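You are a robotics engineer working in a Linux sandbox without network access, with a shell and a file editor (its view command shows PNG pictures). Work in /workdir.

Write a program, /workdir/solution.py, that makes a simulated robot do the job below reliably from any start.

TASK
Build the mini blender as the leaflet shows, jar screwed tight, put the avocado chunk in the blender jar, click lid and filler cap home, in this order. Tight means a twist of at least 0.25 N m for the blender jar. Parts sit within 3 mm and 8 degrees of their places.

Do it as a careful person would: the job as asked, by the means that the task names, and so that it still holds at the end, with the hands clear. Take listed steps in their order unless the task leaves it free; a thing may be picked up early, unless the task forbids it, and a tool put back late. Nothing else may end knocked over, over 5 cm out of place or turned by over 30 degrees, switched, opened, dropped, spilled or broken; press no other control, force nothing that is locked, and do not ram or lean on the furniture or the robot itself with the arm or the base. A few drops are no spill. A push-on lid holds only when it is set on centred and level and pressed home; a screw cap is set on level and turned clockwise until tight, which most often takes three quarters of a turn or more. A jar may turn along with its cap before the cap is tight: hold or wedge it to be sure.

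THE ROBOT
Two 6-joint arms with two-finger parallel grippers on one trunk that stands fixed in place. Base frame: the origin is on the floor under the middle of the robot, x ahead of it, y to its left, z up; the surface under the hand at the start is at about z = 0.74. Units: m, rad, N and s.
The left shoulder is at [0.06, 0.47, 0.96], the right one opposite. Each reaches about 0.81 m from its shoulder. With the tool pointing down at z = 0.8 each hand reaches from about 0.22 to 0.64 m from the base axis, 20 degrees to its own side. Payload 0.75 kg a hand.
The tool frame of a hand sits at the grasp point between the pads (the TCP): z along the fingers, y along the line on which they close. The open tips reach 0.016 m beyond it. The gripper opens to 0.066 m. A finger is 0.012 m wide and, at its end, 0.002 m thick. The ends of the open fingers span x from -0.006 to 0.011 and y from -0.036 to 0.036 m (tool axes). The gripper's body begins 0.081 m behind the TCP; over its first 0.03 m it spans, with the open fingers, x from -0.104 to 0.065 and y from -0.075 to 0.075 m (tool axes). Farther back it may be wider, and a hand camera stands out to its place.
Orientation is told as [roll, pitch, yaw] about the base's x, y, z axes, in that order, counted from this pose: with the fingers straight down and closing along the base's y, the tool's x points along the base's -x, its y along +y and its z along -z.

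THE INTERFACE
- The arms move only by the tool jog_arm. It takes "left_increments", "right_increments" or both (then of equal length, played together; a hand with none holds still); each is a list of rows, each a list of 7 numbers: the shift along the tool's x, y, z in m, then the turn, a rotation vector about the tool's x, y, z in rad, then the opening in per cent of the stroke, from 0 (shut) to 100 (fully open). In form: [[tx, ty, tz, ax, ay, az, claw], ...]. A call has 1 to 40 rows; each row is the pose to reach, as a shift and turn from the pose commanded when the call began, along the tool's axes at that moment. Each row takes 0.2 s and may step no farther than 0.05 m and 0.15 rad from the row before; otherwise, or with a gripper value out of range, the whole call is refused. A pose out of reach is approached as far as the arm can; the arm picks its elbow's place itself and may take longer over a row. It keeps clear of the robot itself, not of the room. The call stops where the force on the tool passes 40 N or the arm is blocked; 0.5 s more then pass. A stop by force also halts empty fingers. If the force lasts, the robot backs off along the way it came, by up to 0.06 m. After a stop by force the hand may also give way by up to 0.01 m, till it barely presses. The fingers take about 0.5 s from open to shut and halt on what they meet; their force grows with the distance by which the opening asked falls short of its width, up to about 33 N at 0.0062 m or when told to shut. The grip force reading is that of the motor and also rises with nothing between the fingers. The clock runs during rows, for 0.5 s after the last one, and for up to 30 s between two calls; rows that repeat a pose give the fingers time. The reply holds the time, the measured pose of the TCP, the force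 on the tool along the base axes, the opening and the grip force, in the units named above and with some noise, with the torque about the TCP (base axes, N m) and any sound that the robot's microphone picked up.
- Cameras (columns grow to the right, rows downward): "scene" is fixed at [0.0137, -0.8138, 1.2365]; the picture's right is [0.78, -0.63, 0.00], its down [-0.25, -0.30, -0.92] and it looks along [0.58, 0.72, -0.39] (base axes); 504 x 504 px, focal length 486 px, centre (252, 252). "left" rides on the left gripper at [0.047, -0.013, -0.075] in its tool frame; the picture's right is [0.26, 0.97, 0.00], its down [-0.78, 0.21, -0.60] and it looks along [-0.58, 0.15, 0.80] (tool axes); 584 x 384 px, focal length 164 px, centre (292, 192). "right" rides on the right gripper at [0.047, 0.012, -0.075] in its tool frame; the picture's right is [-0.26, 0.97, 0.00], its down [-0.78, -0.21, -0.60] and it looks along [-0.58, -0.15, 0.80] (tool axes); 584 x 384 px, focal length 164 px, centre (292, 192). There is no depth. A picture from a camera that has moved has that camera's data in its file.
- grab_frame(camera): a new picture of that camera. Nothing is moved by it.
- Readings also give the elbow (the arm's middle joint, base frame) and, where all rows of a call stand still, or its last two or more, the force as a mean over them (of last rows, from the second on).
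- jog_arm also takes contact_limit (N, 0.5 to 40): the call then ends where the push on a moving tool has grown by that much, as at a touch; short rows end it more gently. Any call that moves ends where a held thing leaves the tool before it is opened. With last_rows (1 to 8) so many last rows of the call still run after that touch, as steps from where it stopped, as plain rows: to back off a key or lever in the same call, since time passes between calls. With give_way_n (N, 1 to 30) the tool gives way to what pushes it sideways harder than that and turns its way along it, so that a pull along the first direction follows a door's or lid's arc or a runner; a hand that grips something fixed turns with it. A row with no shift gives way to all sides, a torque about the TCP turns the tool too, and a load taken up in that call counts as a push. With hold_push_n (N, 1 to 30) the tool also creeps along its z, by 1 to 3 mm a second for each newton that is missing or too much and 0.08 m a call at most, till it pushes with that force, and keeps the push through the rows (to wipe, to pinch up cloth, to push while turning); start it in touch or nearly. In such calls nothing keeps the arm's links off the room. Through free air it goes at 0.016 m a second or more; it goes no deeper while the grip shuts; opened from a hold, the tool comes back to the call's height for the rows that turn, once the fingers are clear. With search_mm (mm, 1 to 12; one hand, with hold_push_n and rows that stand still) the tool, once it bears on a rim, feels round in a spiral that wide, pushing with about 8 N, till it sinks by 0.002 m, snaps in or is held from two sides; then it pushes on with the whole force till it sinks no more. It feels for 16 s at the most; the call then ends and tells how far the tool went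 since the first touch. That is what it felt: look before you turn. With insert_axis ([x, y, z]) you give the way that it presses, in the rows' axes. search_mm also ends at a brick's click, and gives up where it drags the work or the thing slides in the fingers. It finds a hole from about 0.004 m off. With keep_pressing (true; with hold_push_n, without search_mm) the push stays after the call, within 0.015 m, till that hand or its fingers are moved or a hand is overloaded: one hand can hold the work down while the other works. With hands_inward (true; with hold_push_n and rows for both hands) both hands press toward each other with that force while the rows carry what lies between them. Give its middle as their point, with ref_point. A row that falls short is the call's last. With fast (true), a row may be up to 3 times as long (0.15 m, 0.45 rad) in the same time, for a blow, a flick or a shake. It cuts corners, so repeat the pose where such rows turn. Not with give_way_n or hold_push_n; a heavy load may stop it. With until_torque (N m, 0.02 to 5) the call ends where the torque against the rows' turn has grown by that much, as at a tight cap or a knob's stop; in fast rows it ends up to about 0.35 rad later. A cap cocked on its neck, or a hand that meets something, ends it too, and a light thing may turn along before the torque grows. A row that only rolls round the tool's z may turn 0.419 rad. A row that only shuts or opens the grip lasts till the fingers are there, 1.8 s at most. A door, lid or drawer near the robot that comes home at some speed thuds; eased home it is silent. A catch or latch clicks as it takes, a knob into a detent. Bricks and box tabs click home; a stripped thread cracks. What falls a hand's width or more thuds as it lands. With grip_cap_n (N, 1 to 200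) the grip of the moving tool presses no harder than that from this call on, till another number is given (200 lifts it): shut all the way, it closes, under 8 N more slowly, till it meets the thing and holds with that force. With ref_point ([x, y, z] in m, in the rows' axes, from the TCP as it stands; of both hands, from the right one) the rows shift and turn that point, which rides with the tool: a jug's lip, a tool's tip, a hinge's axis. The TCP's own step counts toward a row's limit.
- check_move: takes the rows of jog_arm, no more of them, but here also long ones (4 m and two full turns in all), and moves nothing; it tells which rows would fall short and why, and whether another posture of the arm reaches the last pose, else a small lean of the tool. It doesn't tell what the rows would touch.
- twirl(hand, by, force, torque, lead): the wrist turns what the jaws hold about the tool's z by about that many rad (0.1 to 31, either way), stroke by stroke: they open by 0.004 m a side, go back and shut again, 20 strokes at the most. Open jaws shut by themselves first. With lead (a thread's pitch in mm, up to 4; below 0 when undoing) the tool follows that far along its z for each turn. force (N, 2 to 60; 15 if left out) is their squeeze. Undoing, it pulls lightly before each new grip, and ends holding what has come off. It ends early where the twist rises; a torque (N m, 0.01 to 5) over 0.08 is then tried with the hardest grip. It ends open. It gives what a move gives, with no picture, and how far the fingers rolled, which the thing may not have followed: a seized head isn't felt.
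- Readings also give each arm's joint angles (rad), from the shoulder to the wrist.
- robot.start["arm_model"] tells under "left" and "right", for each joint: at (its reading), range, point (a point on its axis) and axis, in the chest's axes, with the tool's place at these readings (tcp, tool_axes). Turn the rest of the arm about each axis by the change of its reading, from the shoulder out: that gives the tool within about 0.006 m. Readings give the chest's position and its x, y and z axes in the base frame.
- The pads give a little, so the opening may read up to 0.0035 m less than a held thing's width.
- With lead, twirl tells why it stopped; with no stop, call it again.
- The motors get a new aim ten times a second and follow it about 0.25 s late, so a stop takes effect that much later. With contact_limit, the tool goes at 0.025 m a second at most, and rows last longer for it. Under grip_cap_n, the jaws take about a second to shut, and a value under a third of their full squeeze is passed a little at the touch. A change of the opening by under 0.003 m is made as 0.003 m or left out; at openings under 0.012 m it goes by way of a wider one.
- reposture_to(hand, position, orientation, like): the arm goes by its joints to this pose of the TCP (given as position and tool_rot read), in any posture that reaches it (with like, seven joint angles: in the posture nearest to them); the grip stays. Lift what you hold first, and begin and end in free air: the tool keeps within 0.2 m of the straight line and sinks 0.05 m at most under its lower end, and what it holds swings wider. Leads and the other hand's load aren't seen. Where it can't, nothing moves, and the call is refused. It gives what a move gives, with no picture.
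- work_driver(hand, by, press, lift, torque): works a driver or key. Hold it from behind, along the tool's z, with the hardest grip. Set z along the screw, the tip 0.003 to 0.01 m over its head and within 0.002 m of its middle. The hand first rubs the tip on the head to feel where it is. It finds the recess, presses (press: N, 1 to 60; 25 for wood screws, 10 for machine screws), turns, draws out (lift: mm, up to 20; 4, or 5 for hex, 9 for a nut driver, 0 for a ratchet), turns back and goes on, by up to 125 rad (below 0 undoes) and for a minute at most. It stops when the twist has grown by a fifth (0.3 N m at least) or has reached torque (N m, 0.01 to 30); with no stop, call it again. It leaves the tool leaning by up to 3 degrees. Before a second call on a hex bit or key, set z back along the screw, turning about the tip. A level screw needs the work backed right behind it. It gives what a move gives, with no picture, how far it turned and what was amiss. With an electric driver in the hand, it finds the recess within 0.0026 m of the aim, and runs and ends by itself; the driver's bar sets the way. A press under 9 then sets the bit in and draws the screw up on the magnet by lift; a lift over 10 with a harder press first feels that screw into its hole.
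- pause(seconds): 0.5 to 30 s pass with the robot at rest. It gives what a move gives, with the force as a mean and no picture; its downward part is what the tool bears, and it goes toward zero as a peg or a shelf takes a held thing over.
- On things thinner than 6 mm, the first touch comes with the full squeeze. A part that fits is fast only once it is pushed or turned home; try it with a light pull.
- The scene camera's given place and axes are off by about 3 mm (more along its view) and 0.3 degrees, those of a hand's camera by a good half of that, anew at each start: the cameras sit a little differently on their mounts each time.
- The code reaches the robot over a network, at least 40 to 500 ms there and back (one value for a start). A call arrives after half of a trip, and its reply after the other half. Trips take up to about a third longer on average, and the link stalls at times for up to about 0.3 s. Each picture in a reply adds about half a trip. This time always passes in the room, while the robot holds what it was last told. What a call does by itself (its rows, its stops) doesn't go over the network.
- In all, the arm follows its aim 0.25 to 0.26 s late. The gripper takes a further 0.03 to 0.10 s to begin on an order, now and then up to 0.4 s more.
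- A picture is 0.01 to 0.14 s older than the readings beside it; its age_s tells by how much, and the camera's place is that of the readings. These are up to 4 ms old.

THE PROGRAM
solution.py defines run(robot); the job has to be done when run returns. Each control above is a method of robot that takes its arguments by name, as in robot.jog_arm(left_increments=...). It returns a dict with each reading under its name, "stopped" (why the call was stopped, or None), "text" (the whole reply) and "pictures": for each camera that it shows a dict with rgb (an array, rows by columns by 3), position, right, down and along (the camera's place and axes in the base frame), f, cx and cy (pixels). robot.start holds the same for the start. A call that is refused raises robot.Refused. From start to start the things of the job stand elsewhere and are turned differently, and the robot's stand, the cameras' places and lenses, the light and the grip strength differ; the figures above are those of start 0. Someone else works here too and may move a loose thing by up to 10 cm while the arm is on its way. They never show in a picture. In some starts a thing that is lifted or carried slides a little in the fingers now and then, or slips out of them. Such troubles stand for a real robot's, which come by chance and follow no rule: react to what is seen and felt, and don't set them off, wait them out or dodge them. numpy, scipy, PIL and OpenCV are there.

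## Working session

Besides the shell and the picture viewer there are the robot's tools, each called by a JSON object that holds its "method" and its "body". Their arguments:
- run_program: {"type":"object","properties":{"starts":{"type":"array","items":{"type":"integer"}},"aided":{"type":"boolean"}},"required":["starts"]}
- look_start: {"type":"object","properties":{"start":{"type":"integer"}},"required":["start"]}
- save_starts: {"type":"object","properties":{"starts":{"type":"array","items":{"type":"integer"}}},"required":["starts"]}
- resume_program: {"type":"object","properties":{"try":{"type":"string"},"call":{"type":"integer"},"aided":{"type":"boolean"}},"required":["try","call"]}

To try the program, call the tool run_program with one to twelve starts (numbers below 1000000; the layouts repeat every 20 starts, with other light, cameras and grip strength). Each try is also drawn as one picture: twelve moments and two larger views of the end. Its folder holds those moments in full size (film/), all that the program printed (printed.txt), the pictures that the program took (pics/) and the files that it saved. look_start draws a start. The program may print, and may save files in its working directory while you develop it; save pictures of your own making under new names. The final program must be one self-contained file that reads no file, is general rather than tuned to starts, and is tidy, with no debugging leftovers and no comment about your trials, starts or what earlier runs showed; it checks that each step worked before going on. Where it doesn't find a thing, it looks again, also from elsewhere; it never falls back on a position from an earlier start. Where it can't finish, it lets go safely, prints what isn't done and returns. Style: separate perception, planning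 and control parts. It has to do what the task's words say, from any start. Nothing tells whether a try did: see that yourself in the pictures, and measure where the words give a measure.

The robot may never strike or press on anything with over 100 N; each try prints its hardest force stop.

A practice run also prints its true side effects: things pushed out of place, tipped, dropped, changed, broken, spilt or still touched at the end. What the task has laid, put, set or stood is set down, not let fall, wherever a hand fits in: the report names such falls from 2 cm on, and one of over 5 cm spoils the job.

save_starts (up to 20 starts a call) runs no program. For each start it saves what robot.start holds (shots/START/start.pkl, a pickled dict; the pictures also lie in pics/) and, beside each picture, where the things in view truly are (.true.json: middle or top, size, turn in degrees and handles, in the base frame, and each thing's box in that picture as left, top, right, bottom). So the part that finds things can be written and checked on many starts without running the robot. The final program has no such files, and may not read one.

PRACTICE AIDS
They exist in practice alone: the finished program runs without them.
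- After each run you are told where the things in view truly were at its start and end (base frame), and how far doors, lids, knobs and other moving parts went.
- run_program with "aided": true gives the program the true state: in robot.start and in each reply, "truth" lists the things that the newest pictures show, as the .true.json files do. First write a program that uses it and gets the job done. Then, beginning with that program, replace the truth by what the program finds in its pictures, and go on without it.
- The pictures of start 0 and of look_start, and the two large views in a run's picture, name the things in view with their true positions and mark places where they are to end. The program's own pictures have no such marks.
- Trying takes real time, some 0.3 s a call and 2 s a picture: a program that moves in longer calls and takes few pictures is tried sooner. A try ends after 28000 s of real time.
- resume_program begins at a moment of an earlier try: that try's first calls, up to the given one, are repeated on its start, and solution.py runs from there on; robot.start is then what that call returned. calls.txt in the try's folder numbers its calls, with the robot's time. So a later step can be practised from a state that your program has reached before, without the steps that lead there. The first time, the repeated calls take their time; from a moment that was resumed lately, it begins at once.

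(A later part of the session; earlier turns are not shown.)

```bash
cd /workdir; cat src/e_scene.py src/f_plan.py
```

```text
# ======================================================================================
# Perception: the work place
# ======================================================================================

def level_floor(points):
    return np.full(np.shape(points)[:-1], TABLE_Z)


def find_trays(view):
    """Rough poses of the two trays in the picture of the fixed camera."""
    poses = []
    for model, side in zip(TRAYS, (1, -1)):
        found = search([view], model.marks, np.array([0.45, 0.22 * side]), 0.25, level_floor,
                       np.arange(-45, 46, 3) * DEG, 5 * MM, 1)
        if not found:
            raise Setback(f"the {model.name} is not in sight")
        poses.append(found[0][1])
    return poses


def calibrate(arms, pictures, trays, reaches):
    """Fits joint offsets, camera mounts, the robot's stand and the trays' poses to the trays' and fingers' outlines."""
    own = [0.01, 0.008, 0.008, 0.04, 0.04, 0.06] + [2.5 * MM] * 3 + [0.2 * DEG] * 3
    spreads = own * len(arms) + [8 * MM, 8 * MM, 2 * DEG] * len(trays) + [5 * MM, 0.6 * DEG, 0.6 * DEG]

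    def chain(values, arm):
        stand = nudged(frame(TABLE_Z * UP), np.r_[0, 0, values[-3:], 0]) @ frame(-TABLE_Z * UP)
        return arm.chain.adjusted(stand, values[12 * arms.index(arm):][:6])

    def mount(values, arm):
        return nudged(arm.mount, values[12 * arms.index(arm) + 6:][:6])

    def tray_pose(values, k):
        x, y, yaw = values[12 * len(arms) + 3 * k:][:3]
        return nudged(trays[k], np.array([x, y, 0, 0, 0, yaw]))

    def tray_sighting(picture, k):
        return Sighting(picture, TRAYS[k].shape, lambda values: inverse(
            chain(values, picture.arm).pose(picture.joints) @ mount(values, picture.arm)) @ tray_pose(values, k))

    def finger_sighting(picture):
        return Sighting(picture, finger_strokes(picture.width), lambda values: inverse(mount(values, picture.arm)),
                        masked=False, jitter=(0.1 * MM, 0.02 * DEG))

    sightings = [tray_sighting(picture, k) for picture in pictures for k in range(len(trays))]
    for arm in arms:
        sightings += [finger_sighting(picture) for picture in pictures if picture.arm is arm][:3]
    fit = Fit(sightings, spreads, reaches)
    poses = [tray_pose(fit.values, k) for k in range(len(trays))]
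    for arm in arms:
        arm.chain, arm.mount = chain(fit.values, arm), mount(fit.values, arm)
    for picture in pictures:
        picture.hide_hand()
    return poses, fit.support()


class Bench:
    """Where the trays and the things are believed to be: loose ones in the room, fitted ones on the base."""

    def __init__(self, trays):
        self.trays = trays
        self.loose = {}
        self.fitted = {}  # the seats of the things on the base
        self.sitting = {}  # where on its seat each was last seen
        self.lost = set()  # things that are not where they were

    def things(self):
        base = self.loose.get(BASE)
        fitted = {} if base is None else {model: base @ pose for model, pose in self.fitted.items()}
        return {**self.loose, **fitted}

    def placed(self, but=()):
        """The things and the trays with their poses."""
        return [(model, pose) for model, pose in [*self.things().items(), *zip(TRAYS, self.trays)] if model not in but]

    def room(self, points, but=()):
        """How far each of the points is from the things, up to the margin of a solid."""
        gaps = np.full(points.shape[:-1], Solid.MARGIN)
        for model, pose in self.placed(but):
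            corners = carry(pose, model.corners)
            near = np.all((points > corners.min(0) - Solid.MARGIN) & (points < corners.max(0) + Solid.MARGIN), axis=-1)
            local = carry(inverse(pose), points[near])
            gaps[near] = np.min([gaps[near], *[solid.distance(local) for solid in model.body]], axis=0)
        return gaps

    def tops(self, points, margin):
        """How high the things reach within the margin of each point; a small or a lost one might stand anywhere."""
        strays = [model.height for model in (COLLAR, *self.lost)]
        strays += [pose[2, 3] + model.height for model, pose in self.fitted.items() if BASE in self.lost]
        tops = np.full(points.shape[:-1], TRAY_Z + max(strays))
        for model, pose in self.things().items():
            for solid in model.body:
                corners = carry(pose, solid.corners())
                centre, radius = cv2.minEnclosingCircle(np.float32(corners[:, :2] / MM))
                near = np.linalg.norm(points[..., :2] / MM - centre, axis=-1) < radius + margin / MM
                tops[near] = np.maximum(tops[near], corners[:, 2].max())
        return tops

    def inset(self, points):
        """How far inside the rim of a tray the points lie."""
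        points = np.asarray(points)[..., :2]
        return np.max([np.min(TRAY_HALF - np.abs((points - tray[:2, 3]) @ tray[:2, :2]), axis=-1)
                       for tray in self.trays], axis=0)

    def floor(self, points):
        return np.where(self.inset(points) > 0, TRAY_Z, TABLE_Z)

    def standing(self, pose):
        """The pose set upright on what is below it."""
        return upright(*pose[:2, 3], self.floor(pose[:3, 3]), yaw_of(pose))


WIDE = (12, 8, 4, 2.5, 1.5)
NARROW = (6, 4, 2.5, 1.5)


def measure(model, pose, pictures, reaches=NARROW):
    """The pose near the given one that fits the pictures, and the share of the outline that shows there."""
    shape, lift, lean, yaw = model.shape, 0.7 * MM, 0.3 * DEG, (8 if model.period else 0.01) * DEG
    if has_fallen(pose):
        shape, lift, lean, yaw = model.fallen_shape, MM, 2 * DEG, 10 * DEG
    sightings = [Sighting(picture, shape, lambda values, view=inverse(picture.pose): view @ nudged(pose, values))
                 for picture in pictures]
    fit = Fit(sightings, (3 * MM, 3 * MM, lift, lean, lean, yaw), reaches)
    return nudged(pose, fit.values), fit.support()


def measure_pinched(model, grip, pinch, picture):
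    """The pose, in the tool's axes, of a thing that may have swung about a pinch, and the share of it that shows."""
    def pose(values):
        return swung(pinch, values[3:]) @ grip @ frame(values[:3])

    view = inverse(picture.arm.mount)
    sighting = Sighting(picture, model.shape, lambda values: view @ pose(values), jitter=(0.1 * MM, 0.02 * DEG))
    fit = Fit([sighting], (MM, MM, 0.3 * MM, 2 * DEG, 2 * DEG, 2 * DEG))
    return pose(fit.values), fit.support()


def measure_slide(imprint, picture, pinch, slide, swing_cost):
    """How far a held thing has sunk in the fingers and swung about their pinch, near what was last believed."""
    down = unit(-picture.tool[2, :3] * (1, 0, 1))
    steps = np.array([(sink, swing) for sink in np.arange(-6, 9.1, 0.5) for swing in range(-12, 13)])
    slides = slide + steps * (MM, DEG)
    motions = [frame(sink * down) @ swung(pinch, (0, swing, 0)) for sink, swing in slides]
    best = np.argmax(imprint.likeness(picture, motions) - np.abs(steps) @ (0.008, swing_cost))
    return slides[best], motions[best]


def measure_stack(bench, model, pictures, play=(0.8 * MM, 0.3 * MM, 0.3 * DEG), reaches=NARROW):
    """Fits the base and a thing that sits on it with some play.

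    Gives the base's pose, the thing's pose on it, the share of all outlines that shows, and that of the thing's.
    """
    base, poses = bench.standing(bench.loose[BASE]), {BASE: np.eye(4), **bench.fitted}
    shift, lift, lean = play

    def own_pose(member, values):
        return nudged(poses[member], values[6:]) if member is model and member is not BASE else poses[member]

    def sighting(picture, member):
        view, back = inverse(picture.pose), inverse(poses[member])
        screens = [Screen(solid, back @ pose) for other, pose in poses.items() if other is not member
                   for solid in other.opaque]
        return Sighting(picture, member.shape, lambda values: view @ nudged(base, values[:6]) @ own_pose(member, values),
                        screens)

    own = [sighting(picture, model) for picture in pictures]
    others = [sighting(picture, member) for picture in pictures for member in (BASE, COLLAR)
              if member in poses and member is not model]
    spreads = [2.5 * MM, 2.5 * MM, MM, 0.2 * DEG, 0.2 * DEG, 1.5 * DEG]
    fit = Fit(own + others, spreads + [shift, shift, lift, lean, lean, (5 if model.period else 0.01) * DEG], reaches)
    return nudged(base, fit.values[:6]), own_pose(model, fit.values), fit.support(), fit.support(own)


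def greenness(picture, centre, radius):
    """The share of a level disc that looks green."""
    steps = np.linspace(-radius, radius, 15)
    offsets = np.array([(x, y, 0) for x in steps for y in steps if np.hypot(x, y) <= radius])
    colours, shown = picture.plan(centre + offsets)
    green = colours[:, 1] - colours[:, 2] > 0.2 * colours[:, 1] + 5
    return np.sum(green & shown) / max(shown.sum(), 0.5 * len(offsets))


def best_turn(model, pose, pictures):
    """The pose turned about the thing's axis so that the most of its outline shows."""
    def shown(turned):
        return sum(Sighting(picture, model.shape, None).evidence(inverse(picture.pose) @ turned)
                   for picture in pictures)

    return max((pose @ upright(0, 0, 0, yaw) for yaw in model.yaws), key=shown)


def candidates(bench, model, pictures, centre, radius):
    """Poses near the centre, clear of the other things, at which the thing may stand; best first, with their support."""
    others, found = {other: pose for other, pose in bench.things().items() if other is not model}, []
    for _, pose in search(pictures, model.marks, centre, radius, bench.floor, model.yaws, count=6):
        apart = all(np.linalg.norm(place[:2, 3] - pose[:2, 3]) > other.radius + 0.5 * model.radius
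                    for other, place in others.items())
        if apart and bench.room(carry(pose, [model.height / 2 * UP]), [model, *TRAYS])[0] > 7 * MM:
            near = sorted(pictures, key=lambda picture: np.linalg.norm(picture.pose[:3, 3] - pose[:3, 3]))
            pose, support = measure(model, pose, near[:6])
            if model in (COLLAR, KNOB) and support > 0.7 * model.sure:
                pose, support = measure(model, best_turn(model, pose, near[:6]), near[:6])
            found.append((pose, support))
    return sorted(found, key=lambda candidate: -candidate[1])


# ======================================================================================
# Planning: grasps and room for the hand
# ======================================================================================

BEST_MERIT = 5.0
TILT_COST = 0.1 / DEG
RAIL_X = 0.165  # a low hand has to keep ahead of the robot's own frame
NEAREST_BASE_X = RAIL_X + 0.203


def hand_pose(point, heading, tilt, behind=0.0):
    """The pose that has the point between the fingertips, or that far behind them."""
    axes = tool_axes(heading, tilt)
    return frame(point - axes @ (TIP - behind * UP), axes)


def hand_points(width, closed=None):
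    """Points spread over the fingers, on their way to a closed width, the camera and the body, in the tool's axes."""
    shares = np.linspace(0, 1, 12)[:, None] ** 1.5
    edges = [((7.7, 2, 16), (25, 36, -50)), ((-1.8, 2, 16), (-26, 22, -52)), ((3, 2, 16), (0, 29, -51))]
    finger = np.vstack([np.add(start, shares * np.subtract(end, start)) for start, end in edges]) * MM
    swept = [finger[finger[:, 2] > 0] + (0, passed / 2, 0) for passed in np.linspace(closed or width, width, 4)[:-1]]
    finger = np.vstack([finger + (0, width / 2, 0), *swept])
    body = np.reshape(np.meshgrid(np.linspace(-104, 65, 12), np.linspace(-75, 75, 11), -81), (3, -1)).T
    camera = np.reshape(np.meshgrid((35, 55, 75), np.linspace(-35, 35, 5), (-66, -90)), (3, -1)).T
    return np.vstack([finger, finger * (1, -1, 1), body * MM, camera * MM])


def bearing(arm, point):
    """The heading from the arm's shoulder to a point."""
    return np.arctan2(point[1] - arm.chain.shoulder[1], point[0] - arm.chain.shoulder[0])


def distance(arm, point):
    return np.linalg.norm(point[:2] - arm.chain.shoulder[:2])


def headroom(model, pose, hand):
    """How far a thing at that pose reaches above the fingertips of a hand."""
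    return carry(pose, model.corners)[:, 2].max() - carry(hand, TIP)[2] + TIP_HALF_WIDTH * abs(hand[2, 0])


def merits(arm, poses, widths, bench, but, hover=45 * MM):
    """How well poses suit the arm: room for the hand, reach to spare, and a wrist near the middle of its roll."""
    spare = LONGEST_STRETCH - np.array([max(arm.chain.stretch(pose), arm.chain.stretch(raised(pose, hover)))
                                        for pose in poses])
    roll = np.abs([wrap(yaw_of(pose @ frame(axes=FINGERS_DOWN)) - bearing(arm, pose[:3, 3])) for pose in poses])
    local = hand_points(*widths)
    points = np.array([carry(pose, local) for pose in poses])
    gap = bench.room(points, but).min(1)
    fit = (spare > 4 * MM) & (roll < 155 * DEG) & (gap > 0) & (points[..., 0].min(1) > RAIL_X)
    fit &= points[:, local[:, 2] < -0.06, 2].min(1) > TRAY_Z + 6 * MM
    return np.where(fit, 4 * np.minimum(gap / (8 * MM), 1) + np.minimum(spare / (15 * MM), 1) - 0.3 * roll, -np.inf)


def outstretched(arm, point, roll=0.0, tilt=0.0):
    """The pose at the point, rolled about the fingers, that leans outward no more than the reach demands."""
    for lean in np.arange(tilt, 60 * DEG, 5 * DEG):
        pose = frame(point, tool_axes(bearing(arm, point), lean) @ turn((0, 0, -roll)))
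        if arm.chain.stretch(pose) < LONGEST_STRETCH - 8 * MM and arm.chain.posture(pose) is not None:
            return pose
    return None


def mouth_tilt(arm, mouth):
    """The least tilt at which the fingertips reach a point a little above the jar's mouth."""
    for tilt in np.arange(0, 50) * DEG:
        pose = hand_pose(mouth, bearing(arm, mouth), tilt, -20 * MM)
        if arm.chain.stretch(pose) < LONGEST_STRETCH - 3 * MM:
            return tilt
    return np.inf


class Part:
    """How a thing is taken and fitted (mm).

    It sits at `seat` in the base's frame, on its `host`. Of its `entry`, the first height above the seat is where it
    may first touch, and below the second it has gone in. The fingers come with the `opening` and hold it `tip` above
    its foot, where it is as wide as `width`. A push fit has a `pad`, the opening and height at which the fingertips
    bear on its top. A keyed part fits only at its own turn.
    """

    squeeze = 200
    closing = 0.0
    slack = 1.8 * MM  # by how much the opening may exceed the width when nothing else is caught

    def __init__(self, model, host, seat, entry, opening, tip, width, pad=None, keyed=False):
        self.model, self.host, self.seat = model, host, np.array(seat) * MM
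        self.entry, self.entered = np.array(entry) * MM
        self.opening, self.tip, self.width = opening * MM, tip * MM, width * MM
        self.pad = pad and np.array(pad) * MM
        self.keyed = keyed
        self.spins = np.arange(0, 2 * np.pi - 0.01, model.period if keyed else 15 * DEG)

    @property
    def load(self):
        return self.width - 8 * MM, self.width + 5 * MM

    @property
    def release(self):
        return min(self.width + 10 * MM, STROKE)

    @property
    def pinch(self):
        """The middle of what the pads hold, in the tool's axes."""
        return TIP - min((self.model.height - self.tip) / 2, 11 * MM) * UP

    def grasps(self, heading, tilt):
        """Poses of the hand in the thing's frame."""
        behind = 4 * MM
        height = self.tip + behind * np.cos(tilt) + TIP_HALF_WIDTH * np.sin(tilt)
        return [hand_pose(height * UP, heading, tilt, behind)]

    def settled(self, grip):
        """The thing's pose in the tool's axes once the fingers have centred it."""
        grip = grip.copy()
        grip[1, 3] = 0
        return grip

    def seat_pose(self, bench):
        """Where it is to sit: upright, and in line with its host as that was last seen."""
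        base = bench.loose[BASE]
        point = np.r_[carry(base, self.seat)[:2], base[2, 3] + self.seat[2]]
        if self.host is not BASE:
            top = carry(base @ bench.sitting.get(self.host, bench.fitted[self.host]), self.host.height * UP)
            point[:2] = top[:2]
        return upright(*point, yaw_of(base))


class RingPart(Part):
    """A soft ring, held from inside by fingers that spread."""

    closing = 33.5 * MM
    slack = 3 * MM

    @property
    def load(self):
        return self.width - 4 * MM, self.closing - 0.4 * MM

    @property
    def release(self):
        return self.opening


class JarPart(Part):
    """A jar too wide for the hand, pinched by its slanting wall."""

    SLANT = 4.7 * DEG
    WALL = 34.8 * MM  # the radius of the wall's middle at the rim

    @property
    def load(self):
        return 0.4 * MM, 8 * MM

    @property
    def release(self):
        return 18 * MM

    def grasps(self, heading, tilt):
        depth = (self.model.height - self.tip) / 2
        along = np.array([np.cos(heading), np.sin(heading), 0])
        poses = []
        for side in (1, -1):
            outward = side * np.cross(UP, along)
            if outward[1] < np.cos(50 * DEG):
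                point = (self.tip + depth) * UP + (self.WALL - depth * np.tan(self.SLANT)) * outward
                poses.append(frame(point, turn(-side * self.SLANT * along)) @ hand_pose(0, heading, tilt, depth))
        return poses

    def settled(self, grip):
        return grip


class ChunkPart(Part):
    """Soft food, held gently by its long sides."""

    squeeze = 4
    slack = 10 * MM

    @property
    def load(self):
        return 18 * MM, 40 * MM

    def grasps(self, heading, tilt):
        return super().grasps(heading, tilt) if abs(np.cos(heading)) < np.sin(16 * DEG) else []


class FallenPart(Part):
    """A round thing that has fallen over, pinched across its axis at its `waist` (mm above its foot)."""

    slack = 4 * MM

    def __init__(self, model, waist, opening, width):
        super().__init__(model, None, (0, 0, 0), (0, 0), opening, waist - 4, width)
        self.waist = waist * MM * UP

    def rightings(self, pose, tilt, angle):
        """Poses of the tilted hand to take it, each with the thing's pose once turned toward upright by the angle."""
        point, axis = carry(pose, self.waist), pose[:3, 2]
        headings = [np.arctan2(axis[1], axis[0])]
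        if lean_of(pose) > 160 * DEG:
            headings = np.arctan2(pose[1, 1], pose[0, 1]) + np.arange(45, 360, 90) * DEG
        return [(hand_pose(point, heading + flip, side * tilt, 4 * MM),
                 swung(point, angle * np.array([np.sin(heading), -np.cos(heading), 0])) @ pose)
                for heading in headings for flip, side in ((0, -1), (np.pi, 1))]


PARTS = [
    Part(COUPLING, BASE, (0, 0, 72), (11, 9), 46, 3.5, 27, pad=(18, 14)),
    Part(KNOB, BASE, (KNOB_SHAFT, 0, 25.7), (9, 5), 46, 3, 28.6, pad=(12, 16.3), keyed=True),
    Part(COLLAR, BASE, (0, 0, 72), (12, 4), 66, 16, 58.1, keyed=True),
    Part(PLATE, COLLAR, (0, 0, 86.5), (21, 3), 32, 8.5, 13.4),
    RingPart(RING, COLLAR, (0, 0, 93), (14, 4), 24, 0.8, 30),
    Part(BEATER, PLATE, (0, 0, 105), (10, 9), 32, 5.5, 12.7, pad=(5, 16)),
]
JAR_PART = JarPart(JAR, COLLAR, (0, 0, 103), (5, 3.3), 24, 88, 2.9)
CHUNK_PART = ChunkPart(AVOCADO, JAR, (0, 0, 121), (87, 0), 52, 9, 28)
TOP_PARTS = [
    Part(LID, JAR, (0, 0, 201), (8, 4.5), 58, 11, 38.9, pad=(54, 9.2)),
    Part(CAP, LID, (0, 0, 217.5), (7.5, 4.5), 48, 10, 28.3, pad=(12, 20)),
]
FALLEN_PARTS = {part.model: part for part in (
    FallenPart(COUPLING, 7, 46, 27), FallenPart(KNOB, 8, 46, 28.6), FallenPart(COLLAR, 21, 66, 58.1),
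    FallenPart(PLATE, 3.5, 64, 50), FallenPart(BEATER, 10.5, 28, 12.7), FallenPart(CAP, 12, 48, 28.3))}
TIGHT_SEAT = 98 * MM  # how high the jar's foot is once it is screwed down


def grasp_options(arms, bench, part):
    """Ways to take a loose thing, best first: their worth, the arm and the hand's pose."""
    pose, options = bench.loose[part.model], []
    if has_fallen(pose):
        raise Awkward("it has fallen over")
    for arm in arms:
        ahead = bearing(arm, pose[:3, 3]) - yaw_of(pose)
        tilts, hands = zip(*[(tilt, pose @ hand) for heading in ahead + np.arange(-150, 151, 10) * DEG
                             for tilt in np.arange(0, 46, 3) * DEG for hand in part.grasps(heading, tilt)])
        worths = merits(arm, hands, (part.opening, part.width), bench, [part.model]) - TILT_COST * np.array(tilts)
        options += [(worth, arm, hand) for worth, hand in zip(worths, hands) if worth > -np.inf]
    return sorted(options, key=lambda option: -option[0])


def plan_fitting(arms, bench, part):
    """The arm, the hand's pose to take the thing and its turn on the seat, such that both ends suit the arm."""
    seat = part.seat_pose(bench)
    but = [part.model, *bench.fitted] + [BASE] * (part.model is not KNOB)
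    best, plan = -np.inf, None
    for worth, arm, hand in grasp_options(arms, bench, part):
        if worth + BEST_MERIT <= best:
            break
        ends = [seat @ upright(0, 0, 0, spin) @ inverse(bench.loose[part.model]) @ hand for spin in part.spins]
        totals = worth + merits(arm, ends, (part.release, part.width), bench, but, part.entry + 25 * MM)
        k = totals.argmax()
        if totals[k] > best and all(arm.chain.posture(pose) is not None for pose in (hand, ends[k])):
            best, plan = totals[k], (arm, hand, part.spins[k])
    if plan is None:
        raise Awkward("no arm can both take it and fit it")
    return plan


def plan_filling(arms, bench, part, mouth):
    """The arm and the hand's pose to take the chunk, favouring the arm that dips more steeply into the jar."""
    costs = {arm: 2 * TILT_COST * mouth_tilt(arm, mouth) for arm in arms}
    options = sorted(grasp_options(arms, bench, part), key=lambda option: costs[option[1]] - option[0])
    for _, arm, hand in options:
        if costs[arm] < np.inf and arm.chain.posture(hand) is not None:
            return arm, hand
    raise Awkward("no arm can both take it and reach the jar")


def free_spots(bench, model):
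    """The points on each tray that have the most room round them."""
    def room(spot):
        return min([bench.inset(spot)] + [np.linalg.norm(pose[:2, 3] - spot[:2]) - other.radius
                                          for other, pose in bench.things().items() if other is not model])

    grid = [(x, y, TRAY_Z - TABLE_Z) for x in np.arange(-0.09, 0.05, 0.02) for y in np.arange(-0.075, 0.08, 0.025)]
    spots = [spot for tray in bench.trays for spot in sorted(carry(tray, grid), key=room)[-4:]]
    return [spot for spot in spots if room(spot) > model.radius + 15 * MM]


def setting_options(arms, bench, part):
    """Ways to take a thing, best first: their worth, the arm, the hand's pose and how the thing is turned by them."""
    pose = bench.loose[part.model]
    if not has_fallen(pose):
        return [(*option, pose) for option in grasp_options(arms, bench, part)]
    angle, options = min(85 * DEG, lean_of(pose) - 15 * DEG), []
    for tilt, turned_by in [(0.0, 0.0)] + [(angle / 2 + more * DEG, angle) for more in (-8, -4, 0, 4, 8)]:
        for hand, turned in part.rightings(pose, tilt, turned_by):
            for arm in arms:
                worth = merits(arm, [hand], (part.opening, part.width), bench, [part.model])[0]
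                options.append((worth + BEST_MERIT * (turned_by > 0), arm, hand, turned))
    return sorted((option for option in options if option[0] > -np.inf), key=lambda option: -option[0])


def plan_setting(arms, bench, part):
    """The arm and the hand's pose to take a thing, and a pose with room round it to set it down at."""
    model, spots = part.model, free_spots(bench, part.model)
    best, plan = -np.inf, None
    for worth, arm, hand, turned in setting_options(arms, bench, part) if spots else []:
        if worth + BEST_MERIT <= best:
            break
        corners = carry(turned, model.corners)
        footed = frame(-np.r_[corners[:, :2].mean(0), corners[:, 2].min()]) @ turned
        places = [upright(*spot, yaw) @ footed for spot in spots for yaw in np.arange(0, 360, 20) * DEG]
        ends = [place @ inverse(bench.loose[model]) @ hand for place in places]
        totals = worth + merits(arm, ends, (part.release, part.width), bench, [model])
        for k in np.argsort(-totals)[:12]:
            if totals[k] > best and all(arm.chain.posture(raised(pose, lift)) is not None
                                        for pose in (hand, ends[k]) for lift in (0, 0.06)):
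                best, plan = totals[k], (arm, hand, places[k])
    if plan is None:
        raise Setback("no arm can take it")
    return plan


def strain(arms, point):
    """By how much a place for the base is too far for upright work: low for the left arm, high for the right."""
    return max(distance(arms[0], point) - 0.57, distance(arms[1], point) - 0.545)


def work_place(arms, bench):
    """The place that the arms reach best among those to which the base slides freely, or None if it is there."""
    base = bench.loose[BASE]
    outline = BASE.corners[BASE.corners[:, 2] < 13 * MM][::2]

    def leeway(pose):
        points = carry(pose, outline)
        return min(-bench.inset(points).max(), bench.room(points, [BASE, *bench.fitted, *TRAYS]).min() - MM)

    nearest = max(bench.trays[0][0, 3] - TRAY_HALF[0] + 50 * MM, NEAREST_BASE_X)  # the table reaches as far as the tray
    places = [upright(x, base[1, 3] + y, base[2, 3]) for x in nearest + np.arange(0, 0.12, 0.01)
              for y in np.arange(-0.1, 0.1, 0.005)]
    needed = min(leeway(base) - MM, 10 * MM)
    for place in sorted(places, key=lambda place: strain(arms, place[:3, 3])):
        if strain(arms, place[:3, 3]) > strain(arms, base[:3, 3]) - 15 * MM:
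            break
        step = twist_between(base, place)
        if all(leeway(nudged(base, share * step)) >= needed for share in np.linspace(0.1, 1, 10)):
            return place
    return None


def housing_grasp(base, tilt):
    """The hand's pose to hold the base by the housing of its knob."""
    return base @ hand_pose(np.array([-80, 0, 8]) * MM, 0.0, tilt)


def plan_drag(arms, bench, place):
    """The arm and its tilt to draw the base to a place."""
    for tilt in np.arange(15, 60, 5) * DEG:
        poses = [raised(housing_grasp(base, tilt), lift) for base in (bench.loose[BASE], place) for lift in (0, 0.06)]
        arm = min(arms, key=lambda arm: max(arm.chain.stretch(pose) for pose in poses))
        if all(arm.chain.stretch(pose) < LONGEST_STRETCH - 8 * MM for pose in poses):
            return arm, tilt
    raise Setback("no arm reaches the base")


def passing_heights(bench, poses, points, margin):
    """How high the tool has to be at each of the poses for the points in its axes to pass over the things."""
    spots = np.array([carry(pose, points) for pose in poses])
    return np.array(poses)[:, 2, 3] + (bench.tops(spots, margin) - spots[..., 2]).max(1) + 12 * MM
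```

```bash
cd /workdir; cat src/g_job.py
```

```text
# ======================================================================================
# The job
# ======================================================================================

# Offsets from a tray's middle (y away from the robot's middle), rolls and tilts (degrees) of the first looks.
SURVEY = [((0.04, 0, 0.19), 0, 0), ((0.07, 0.05, 0.16), 50, 15), ((-0.02, -0.1, 0.2), -60, 0),
          ((-0.08, 0, 0.16), 100, 0), ((0.07, 0, 0.16), -110, 10), ((-0.1, 0.03, 0.2), 0, 30),
          ((-0.05, 0.08, 0.16), 150, 0)]
BLUE_THINGS = [COLLAR, RING, COUPLING, PLATE, KNOB, BEATER]
PINK_THINGS = [JAR, LID, CAP, AVOCADO]
SEEN = 0.3  # the share of its outline that has to show for a thing to count as seen
ATTEMPTS = 3
TIGHT = 0.5  # N m
PROBES = np.array([(0, 0), (0, 0), (1.8, 0), (-1.8, 0), (0, 1.8), (0, -1.8), (0, 0)]) * MM  # shifts to try on a seat


class Hold:
    """A thing in a hand, with its pose in the tool's axes."""

    def __init__(self, arm, part, pose):
        self.arm, self.part, self.origin = arm, part, pose
        self.grip = part.settled(inverse(arm.pose) @ pose)
        self.memorise(arm.look())
        arm.load = part.load

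    @property
    def pose(self):
        return self.arm.pose @ self.grip

    @property
    def has_slid(self):
        return np.abs(self.slide) @ (1 / MM, 0.7 / DEG) > 2.6

    def memorise(self, picture):
        self.imprint, self.first, self.slide = Imprint(picture, self.part.model.opaque, self.grip), self.grip, np.zeros(2)

    def measure(self):
        """Takes the thing's pose in the hand from its outline; it has to hang before a plain background."""
        picture = self.arm.look()
        grip, support = measure_pinched(self.part.model, self.grip, self.part.pinch, picture)
        if support > SEEN:
            self.grip = grip
        self.memorise(picture)

    def look(self, touched=False):
        """Takes a picture, follows any slide of the thing in the fingers, and leaves the thing out of the picture."""
        picture = self.arm.look()
        self.slide, motion = measure_slide(self.imprint, picture, self.part.pinch, self.slide,
                                           0.004 if touched else 0.01)
        if self.part.model is not JAR:
            self.grip = motion @ self.first
        for solid in self.part.model.opaque:
            picture.hide(carry(inverse(self.arm.mount) @ self.grip, solid.corners()))
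        return picture


class Job:
    """Carries out the steps, checks each, and tries again where one fails."""

    def __init__(self, robot):
        self.robot = robot
        self.arms = [Arm(robot, side) for side in ("left", "right")]
        self.bench = Bench([])
        self.busy = None  # the arm that is not parked
        self.hold = None
        self.wanted = None  # the loose thing that the present step is after

    # ---- getting about

    def passing_heights(self, arm, poses):
        """An empty hand gives the things a wide berth; what is carried stays low."""
        if self.hold is None:
            return passing_heights(self.bench, poses, hand_points(arm.width), 0.08) + 15 * MM
        points = np.vstack([hand_points(arm.width), carry(self.hold.grip, self.hold.part.model.corners)])
        return passing_heights(self.bench, poses, points, 0.025)

    def park(self, arm):
        self.go(arm, frame(arm.chain.shoulder + (0.27, 0, 0.02), FINGERS_DOWN), 0.95)
        self.busy = None

    def go(self, arm, target, height=0.0):
        if self.busy not in (None, arm):
            self.park(self.busy)
        self.busy = arm
        poses = arm.arc(target, 8 * MM)
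        heights = self.passing_heights(arm, poses)
        steep = np.argmax(heights > heights[0] + 15 * MM)
        if self.hold and steep and np.linalg.norm(twist_between(arm.pose, poses[steep - 1])[:2]) > 0.03:
            low = heights[:steep].max()
            arm.travel(arm.aloft(raised(poses[steep - 1], low - poses[steep - 1][2, 3])), low)
            heights = heights[steep:]
        arm.travel(target, max(height, heights.max()))

    def rise(self, arm, height):
        arm.move(arm.aloft(raised(arm.pose, height)), 8 * MM)

    # ---- finding things

    def survey(self):
        """Looks at both trays from several sides, calibrates the arms by them, and notes where things seem to be."""
        trays = find_trays(View(self.robot.start["pictures"]["scene"]))
        pictures = []
        for arm in self.arms:
            arm.anchor()
            pictures.append(arm.look())
        self.park(self.arms[1])
        for arm, tray, side in zip(self.arms, trays, (1, -1)):
            for offset, roll, tilt in SURVEY:
                pose = outstretched(arm, tray[:3, 3] + np.multiply(offset, (1, side, 1)), side * roll * DEG, tilt * DEG)
                if pose is not None:
                    arm.swing(pose)
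                    pictures.append(arm.look())
            self.park(arm)
        for reaches in ((40, 30, 20, 12, 8), (20, 12, 8, 6, 4, 2.5), NARROW):
            trays, support = calibrate(self.arms, pictures, trays, reaches)
        if support < TRAYS[0].sure:
            raise Setback("the trays do not show where they should")
        self.bench = Bench(trays)
        blue, pink = (tray[:3, 3] for tray in trays)
        for centre, models in (((blue + pink) / 2, [BASE]), (pink, PINK_THINGS), (blue, BLUE_THINGS)):
            self.take_stock(models, pictures, centre, 0.25)
        self.bench.lost = {BASE, JAR} - set(self.bench.loose)
        for model in list(self.bench.lost):
            self.find(model)

    def take_stock(self, models, pictures, centre, radius):
        """Notes where those of the things are that clearly show near the centre."""
        near = [picture for picture in pictures if np.linalg.norm(picture.pose[:2, 3] - centre[:2]) < 0.25]
        for model in models:
            for pose, support in candidates(self.bench, model, near, centre, radius)[:1]:
                if support > model.sure:
                    self.bench.loose[model] = pose
                    self.bench.lost.discard(model)

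    def look_over(self, point, height, rolls):
        """Pictures from at least that height above the point, as far as they are within reach."""
        arm = self.hold.arm if self.hold else min(self.arms, key=lambda arm: distance(arm, point))
        if self.hold is None and arm.width < STROKE - 3 * MM:
            arm.set_fingers(STROKE)
        pictures = []
        for roll in rolls:
            pose = outstretched(arm, np.r_[point[:2], TABLE_Z + height], roll * DEG)
            if pose is not None:
                pose = outstretched(arm, np.r_[point[:2], max(pose[2, 3], *self.passing_heights(arm, [pose]))],
                                    roll * DEG)
            if pose is not None:
                self.go(arm, pose)
                pictures.append(self.hold.look() if self.hold else arm.look())
        return pictures

    def find(self, model):
        """Looks for a thing, first where it was last believed to be, then ever farther from there."""
        bench = self.bench
        blue, pink = (tray[:3, 3] for tray in bench.trays)
        last = bench.loose.pop(model, frame(pink if model in PINK_THINGS else blue))[:3, 3]
        bench.lost.add(model)
        spots = [np.array([x, y, TABLE_Z]) for x in blue[0] + np.array([-0.1, 0.07])
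                 for y in np.arange(pink[1] - 0.15, blue[1] + 0.25, 0.15)]
        for spot in [last] + sorted(spots, key=lambda spot: np.linalg.norm(spot - last)):
            pictures = self.look_over(spot, 0.14, (0, 100, -100))
            neighbours = [other for other, pose in bench.loose.items()
                          if other is not BASE and np.linalg.norm(pose[:2, 3] - spot[:2]) < 0.22]
            self.take_stock(neighbours, pictures, spot, 0.12)
            for pose, support in candidates(bench, model, pictures, spot, 0.15)[:2]:
                if support > 0.7 * model.sure and model in bench.lost:
                    self.take_stock([model], self.look_over(pose[:3, 3], 0.1, (-50, 50)), pose[:3, 3], 0.02)
            if model not in bench.lost:
                return
        raise Setback(f"the {model.name} is not to be found")

    def approach(self, model, plan, hover=22 * MM):
        """Goes above a grasp and looks; plans anew until the thing is seen where the plan has it."""
        self.wanted = model
        for _ in range(4):
            if model not in self.bench.loose or model in self.bench.lost:
                self.find(model)
            believed = self.bench.loose[model]
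            arm, hand, *rest = plan()
            if arm.width < STROKE - 3 * MM:
                arm.set_fingers(STROKE)
            self.go(arm, arm.aloft(raised(hand, max(35 * MM, hover + headroom(model, believed, hand)))))
            pose, support = measure(model, believed, [arm.look()], reaches=WIDE)
            if support < model.sure:
                self.bench.lost.add(model)
                continue
            self.bench.loose[model] = pose
            change = twist_between(believed, pose)
            if np.linalg.norm(change[:3]) < 6 * MM and abs(change[5]) < 15 * DEG:
                return (arm, pose @ inverse(believed) @ hand, *rest)
        raise Setback(f"the {model.name} is not where it seems to be")

    def watch(self, host, picture, slack=0.0):
        """Brings the poses of the base and of a thing on it up to date, if they differ by more than the slack.

        Tells whether they show.
        """
        base, pose, support, _ = measure_stack(self.bench, host, [picture], reaches=(8, 5, 3, 2, 1.5))
        if support > SEEN and np.linalg.norm(base[:2, 3] - self.bench.loose[BASE][:2, 3]) >= slack:
            self.bench.loose[BASE], self.bench.sitting[host] = base, pose
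        return support > SEEN

    def sight_seat(self, arm, host, lookout, slack=0.0):
        """Measures a host on the base from a lookout, which is a function of where the base is."""
        for _ in range(3):
            planned = lookout()
            self.go(arm, planned)
            if not self.watch(host, self.hold.look() if self.hold else arm.look(), slack):
                self.find(BASE)
            elif np.linalg.norm(lookout()[:3, 3] - planned[:3, 3]) < 9 * MM:
                return
        raise Setback(f"the {host.name} does not show")

    # ---- handling things

    def draw_base(self):
        """Slides the base, held by its housing, to where both arms can work on it from above."""
        place = work_place(self.arms, self.bench)
        if place is None:
            return

        def plan():
            arm, tilt = plan_drag(self.arms, self.bench, place)
            return arm, housing_grasp(self.bench.loose[BASE], tilt)

        arm, hand = self.approach(BASE, plan, -5 * MM)
        place = work_place(self.arms, self.bench)
        if place is None:
            return
        arm.glide(hand, 0.028)
        arm.set_fingers(0.0)
        if abs(arm.width - 54 * MM) > 5 * MM:
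            arm.set_fingers(STROKE)
            raise Setback("the fingers missed the base")
        grip = inverse(arm.pose) @ self.bench.loose[BASE]
        arm.haul(place @ inverse(grip))
        arm.rest()
        self.bench.loose[BASE] = self.bench.standing(arm.pose @ grip)
        arm.set_fingers(STROKE)
        self.rise(arm, 0.07)
        if not self.watch(BASE, arm.look()):
            self.find(BASE)

    def take(self, arm, part, hand):
        arm.set_fingers(part.opening)
        if arm.glide(hand, headroom(part.model, self.bench.loose[part.model], hand) + 8 * MM) > 4 * MM:
            raise Setback("something is in the fingers' way")
        arm.set_fingers(part.closing, part.squeeze)
        if not part.load[0] < arm.width < part.width + part.slack:
            arm.set_fingers(part.opening)
            raise Setback("the fingers did not take it cleanly")
        self.hold = Hold(arm, part, self.bench.loose.pop(part.model))
        self.rise(arm, 0.03)
        if part.model is JAR:
            self.hold.measure()

    def let_go(self):
        """Opens the fingers, draws them clear of the thing, and gives its pose."""
        arm, part, pose = self.hold.arm, self.hold.part, self.hold.pose
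        self.hold = arm.load = None
        arm.rest()
        arm.set_fingers(part.release)
        self.rise(arm, headroom(part.model, pose, arm.pose) + 8 * MM)
        return pose

    def set_down(self, pose):
        hold = self.hold
        hand = pose @ inverse(hold.grip)
        self.go(hold.arm, hold.arm.aloft(raised(hand, 0.03)))
        hold.arm.lower(hand, 15 * MM)
        self.bench.loose[hold.part.model] = self.let_go()

    def rearrange(self, part):
        """Sets a thing down where there is room round it; a fallen one is turned toward upright on the way."""
        def plan():
            handled = FALLEN_PARTS[part.model] if has_fallen(self.bench.loose[part.model]) else part
            return *plan_setting(self.arms, self.bench, handled), handled

        arm, hand, place, handled = self.approach(part.model, plan)
        self.take(arm, handled, hand)
        self.set_down(place)
        self.bench.lost.add(part.model)

    def fetch(self, part, plan):
        """Takes a thing as planned, rearranging it first where need be; gives the rest of the plan."""
        for _ in range(6):
            try:
                arm, hand, *rest = self.approach(part.model, plan)
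            except Awkward:
                self.rearrange(part)
            else:
                self.take(arm, part, hand)
                return arm, *rest
        raise Setback("it does not come to lie so that it can be taken")

    def insert(self, spin):
        """Carries the held part to its seat and lowers it in; where it is blocked, tries a little to the side."""
        hold = self.hold
        arm, part = hold.arm, hold.part

        def target(shift=(0, 0)):
            return frame((*shift, 0)) @ part.seat_pose(self.bench) @ upright(0, 0, 0, spin) @ inverse(hold.grip)

        def lookout():
            pose = raised(target(), part.entry + 22 * MM)
            if part.model is LID:
                side = pose[:3, 1] * np.sign(pose[:3, 1] @ (arm.chain.shoulder - pose[:3, 3]))
                pose = frame(0.07 * side * (1, 1, 0)) @ pose
            return arm.aloft(pose)

        self.sight_seat(arm, part.host, lookout, 3 * MM if part.model is JAR else 0.0)
        if part.model is JAR and hold.has_slid:
            raise Setback("it slid in the fingers")
        for count, shift in enumerate(PROBES):
            if count and part.model not in (JAR, LID):
                arm.move(lookout(), 8 * MM)
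                self.watch(part.host, hold.look(touched=True))
            try:
                arm.lower(target(shift), part.entry + 9 * MM, hold.grip[:3, 3])
                if self.has_entered():
                    return
            except Slip:
                return
        if part.model is not JAR:  # its thread may have caught, so it is never carried off again
            raise Setback("it does not go in")

    def has_entered(self):
        """Tells whether the held part, borne by something, is in its seat; a push fit is pushed on first."""
        hold = self.hold
        arm, part, clicks = hold.arm, hold.part, hold.arm.clicks
        seat = part.seat_pose(self.bench)
        hold.look(touched=True)
        height = hold.pose[2, 3] - seat[2, 3]
        if height < -8 * MM:
            raise Setback("its seat is not there")
        if part.model is JAR and hold.has_slid:
            return True
        if part.pad is None or height > part.entered:
            return height < part.entered
        self.press_until_click(arm, clicks, (10, 15, 20, 25))
        arm.press(5)
        if arm.clicks > clicks:
            return True
        hold.look(touched=True)
        return np.linalg.norm(hold.pose[:2, 3] - seat[:2, 3]) < 4 * MM and lean_of(hold.pose) < 10 * DEG

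    def press_until_click(self, arm, clicks, forces):
        for force in forces:
            if arm.clicks > clicks:
                break
            arm.press(force)

    def press_home(self, arm, part, clicks):
        """Presses on top of a push fit with the fingertips, and checks by click and height that it is home."""
        opening, top = part.pad
        seat, axes = part.seat_pose(self.bench), arm.pose[:3, :3]
        tip = seat[:3, 3] + (top + TIP_HALF_WIDTH * abs(axes[2, 0])) * UP
        hand = frame(tip - axes @ TIP, axes)
        arm.set_fingers(opening)
        arm.lower(hand, 12 * MM)
        arm.press(20)
        self.press_until_click(arm, clicks, (26, 31, 36, 44, 52))
        arm.press(5)
        height = arm.pose[2, 3] - hand[2, 3]
        arm.rest()
        self.rise(arm, 0.012)
        if abs(height) > (3 * MM if arm.clicks > clicks else MM):
            raise Setback("it does not click home")

    def inspect(self, arm, part):
        """Checks from above that the part lies on its seat."""
        self.rise(arm, 0.015)
        arm.set_fingers(STROKE)
        base, pose, _, support = measure_stack(self.bench, part.model, [arm.look()], (1.5 * MM, MM, 2 * DEG))
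        off = np.linalg.norm(pose[:2, 3] - part.seat[:2])
        if support < 0.7 * SEEN or off > 3.5 * MM or lean_of(pose) > 7 * DEG:
            raise Setback("it is not seen on its seat")
        self.bench.loose[BASE], self.bench.fitted[part.model] = base, upright(*part.seat, yaw_of(pose))

    # ---- the steps

    def preview(self, part):
        """Measures a seat with the empty hand from where it will fit the part, whose glass would bend the view."""
        if part.model not in self.bench.loose or part.model in self.bench.lost:
            self.find(part.model)
        arm, hand, spin = plan_fitting(self.arms, self.bench, part)
        hand = upright(0, 0, 10 * MM, spin) @ inverse(self.bench.loose[part.model]) @ hand
        if arm.width < STROKE - 3 * MM:
            arm.set_fingers(STROKE)
        self.sight_seat(arm, part.host, lambda: arm.aloft(part.seat_pose(self.bench) @ hand))

    def fit(self, part):
        model, bench = part.model, self.bench
        if JAR not in bench.fitted:
            self.draw_base()
        if model is JAR:
            self.preview(part)
        arm, spin = self.fetch(part, lambda: plan_fitting(self.arms, bench, part))
        clicks = arm.clicks
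        self.insert(spin)
        pose = self.let_go()
        bench.fitted[model] = upright(*part.seat, yaw_of(inverse(bench.loose[BASE]) @ pose))
        try:
            if part.pad is not None:
                self.press_home(arm, part, clicks)
            self.inspect(arm, part)
        except Setback:
            if arm.clicks == clicks:
                bench.loose[model] = bench.loose[BASE] @ bench.fitted.pop(model)
                raise

    def mouth(self):
        return carry(self.bench.loose[BASE], np.array([0, 0, self.bench.fitted[JAR][2, 3] + JAR.height]))

    def tighten(self):
        """Wedges the fingers into the jar's mouth and turns it clockwise, stroke by stroke, until it is tight."""
        arm = min(self.arms, key=lambda arm: mouth_tilt(arm, self.mouth()))
        tilt = mouth_tilt(arm, self.mouth())

        def wedge(roll, lift=0.0):
            axes = tool_axes(bearing(arm, self.mouth()), tilt) @ turn((0, 0, roll))
            return frame(self.mouth() + lift * UP - axes @ (TIP - 11 * MM * UP), axes)

        self.sight_seat(arm, JAR, lambda: arm.aloft(wedge(-2.5, 28 * MM)))
        arm.set_fingers(52 * MM)
        turned, twist, force = 0.0, 0.0, 9.0
        for _ in range(5):
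            roll = -2.5
            arm.swing(arm.aloft(wedge(roll, 24 * MM)))
            if arm.lower(wedge(roll, -10 * MM), 28 * MM) < 0:
                raise Setback("the fingers find no hold in the jar")
            arm.press(force)
            start = arm.joints[5]
            while roll < 2.3 and twist < TIGHT:
                step = 0.03 if twist > 0.15 else 0.1 if turned + roll > 4.4 else 0.3
                force = min(force + (twist > 0.15), 22)
                lift = arm.pose[2, 3] - wedge(roll)[2, 3]
                path = arm.path([wedge(roll + share * step, lift) for share in (0.33, 0.67, 1, 1)])
                arm.play([arm.bear(joints, -force * UP) for joints in path])
                roll, twist = roll + step, arm.twist
            angle = arm.clockwise * (arm.joints[5] - start)
            turned += angle
            self.bench.fitted[JAR] = self.bench.fitted[JAR] @ upright(0, 0, 0, -angle)
            arm.rest()
            arm.set_fingers(42 * MM)
            self.rise(arm, 0.022)
            arm.set_fingers(52 * MM)
            if twist >= TIGHT:
                self.bench.fitted[JAR][2, 3] = TIGHT_SEAT
                self.watch(JAR, arm.look())
                return
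        raise Setback("it does not get tight")

    def fill(self):
        """Takes the chunk gently and lets it go as deep in the jar as the fingers fit."""
        part = CHUNK_PART
        arm, = self.fetch(part, lambda: plan_filling(self.arms, self.bench, part, self.mouth()))

        def dip(depth):
            mouth = self.mouth()
            return hand_pose(mouth, bearing(arm, mouth), mouth_tilt(arm, mouth), depth)

        self.sight_seat(arm, JAR, lambda: dip(-20 * MM))
        width, depth = arm.width, 28 * MM
        try:
            depth -= arm.glide(dip(depth), depth + 10 * MM)
        except Slip:
            depth = 0.0
        self.hold = arm.load = None
        while depth > 0 and arm.width > width - 6 * MM:
            arm.set_fingers(width + 6 * MM, part.squeeze)
            arm.set_fingers(width - 10 * MM, part.squeeze)
            depth -= 7 * MM
            arm.move(dip(depth), 6 * MM, free=False)
        arm.move(dip(-20 * MM), 6 * MM, free=False)
        arm.set_fingers(STROKE)
        picture = arm.look()
        self.watch(JAR, picture)
        if greenness(picture, self.mouth() - 0.07 * UP, 15 * MM) < 0.25:
            self.bench.loose[AVOCADO] = frame(self.mouth() * (1, 1, 0) + TABLE_Z * UP)
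            raise Setback("it is not seen in the jar")

    def recover(self):
        """After a setback: sets down what is held where it was taken, and lifts the hand."""
        hold = self.hold
        if hold and hold.arm.load:
            try:
                self.set_down(hold.origin)
            except Setback as trouble:
                print(f"Setting down the {hold.part.model.name}: {trouble}.")
        if self.hold:
            self.bench.loose[hold.part.model] = self.bench.standing(hold.pose)
            self.hold = hold.arm.load = None
            hold.arm.set_fingers(hold.part.release)
        if self.wanted in self.bench.loose:
            self.bench.lost.add(self.wanted)
        if self.busy:
            self.busy.anchor()
            self.rise(self.busy, 0.03)

    def attempt(self, name, step):
        for _ in range(ATTEMPTS):
            try:
                if BASE in self.bench.lost:
                    self.find(BASE)
                step()
                return True
            except Setback as trouble:
                print(f"{name}: {trouble}.")
            try:
                self.recover()
            except Setback as trouble:
                print(f"{name}, while recovering: {trouble}.")
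        return False

    def steps(self):
        def fitting(part):
            return f"Fit the {part.model.name}", lambda: self.fit(part)

        return [("Look over the table", self.survey), *map(fitting, PARTS), fitting(JAR_PART),
                ("Screw the jar tight", self.tighten), ("Put the avocado chunk in", self.fill), *map(fitting, TOP_PARTS)]

    def work(self):
        steps = self.steps()
        while steps and self.attempt(*steps[0]):
            steps.pop(0)
        if self.busy:
            self.attempt("Clear the hands", lambda: self.park(self.busy))
        print("Not done: " + "; ".join(name for name, _ in steps) + "." if steps else "The job is done.")


def run(robot):
    Job(robot).work()
```

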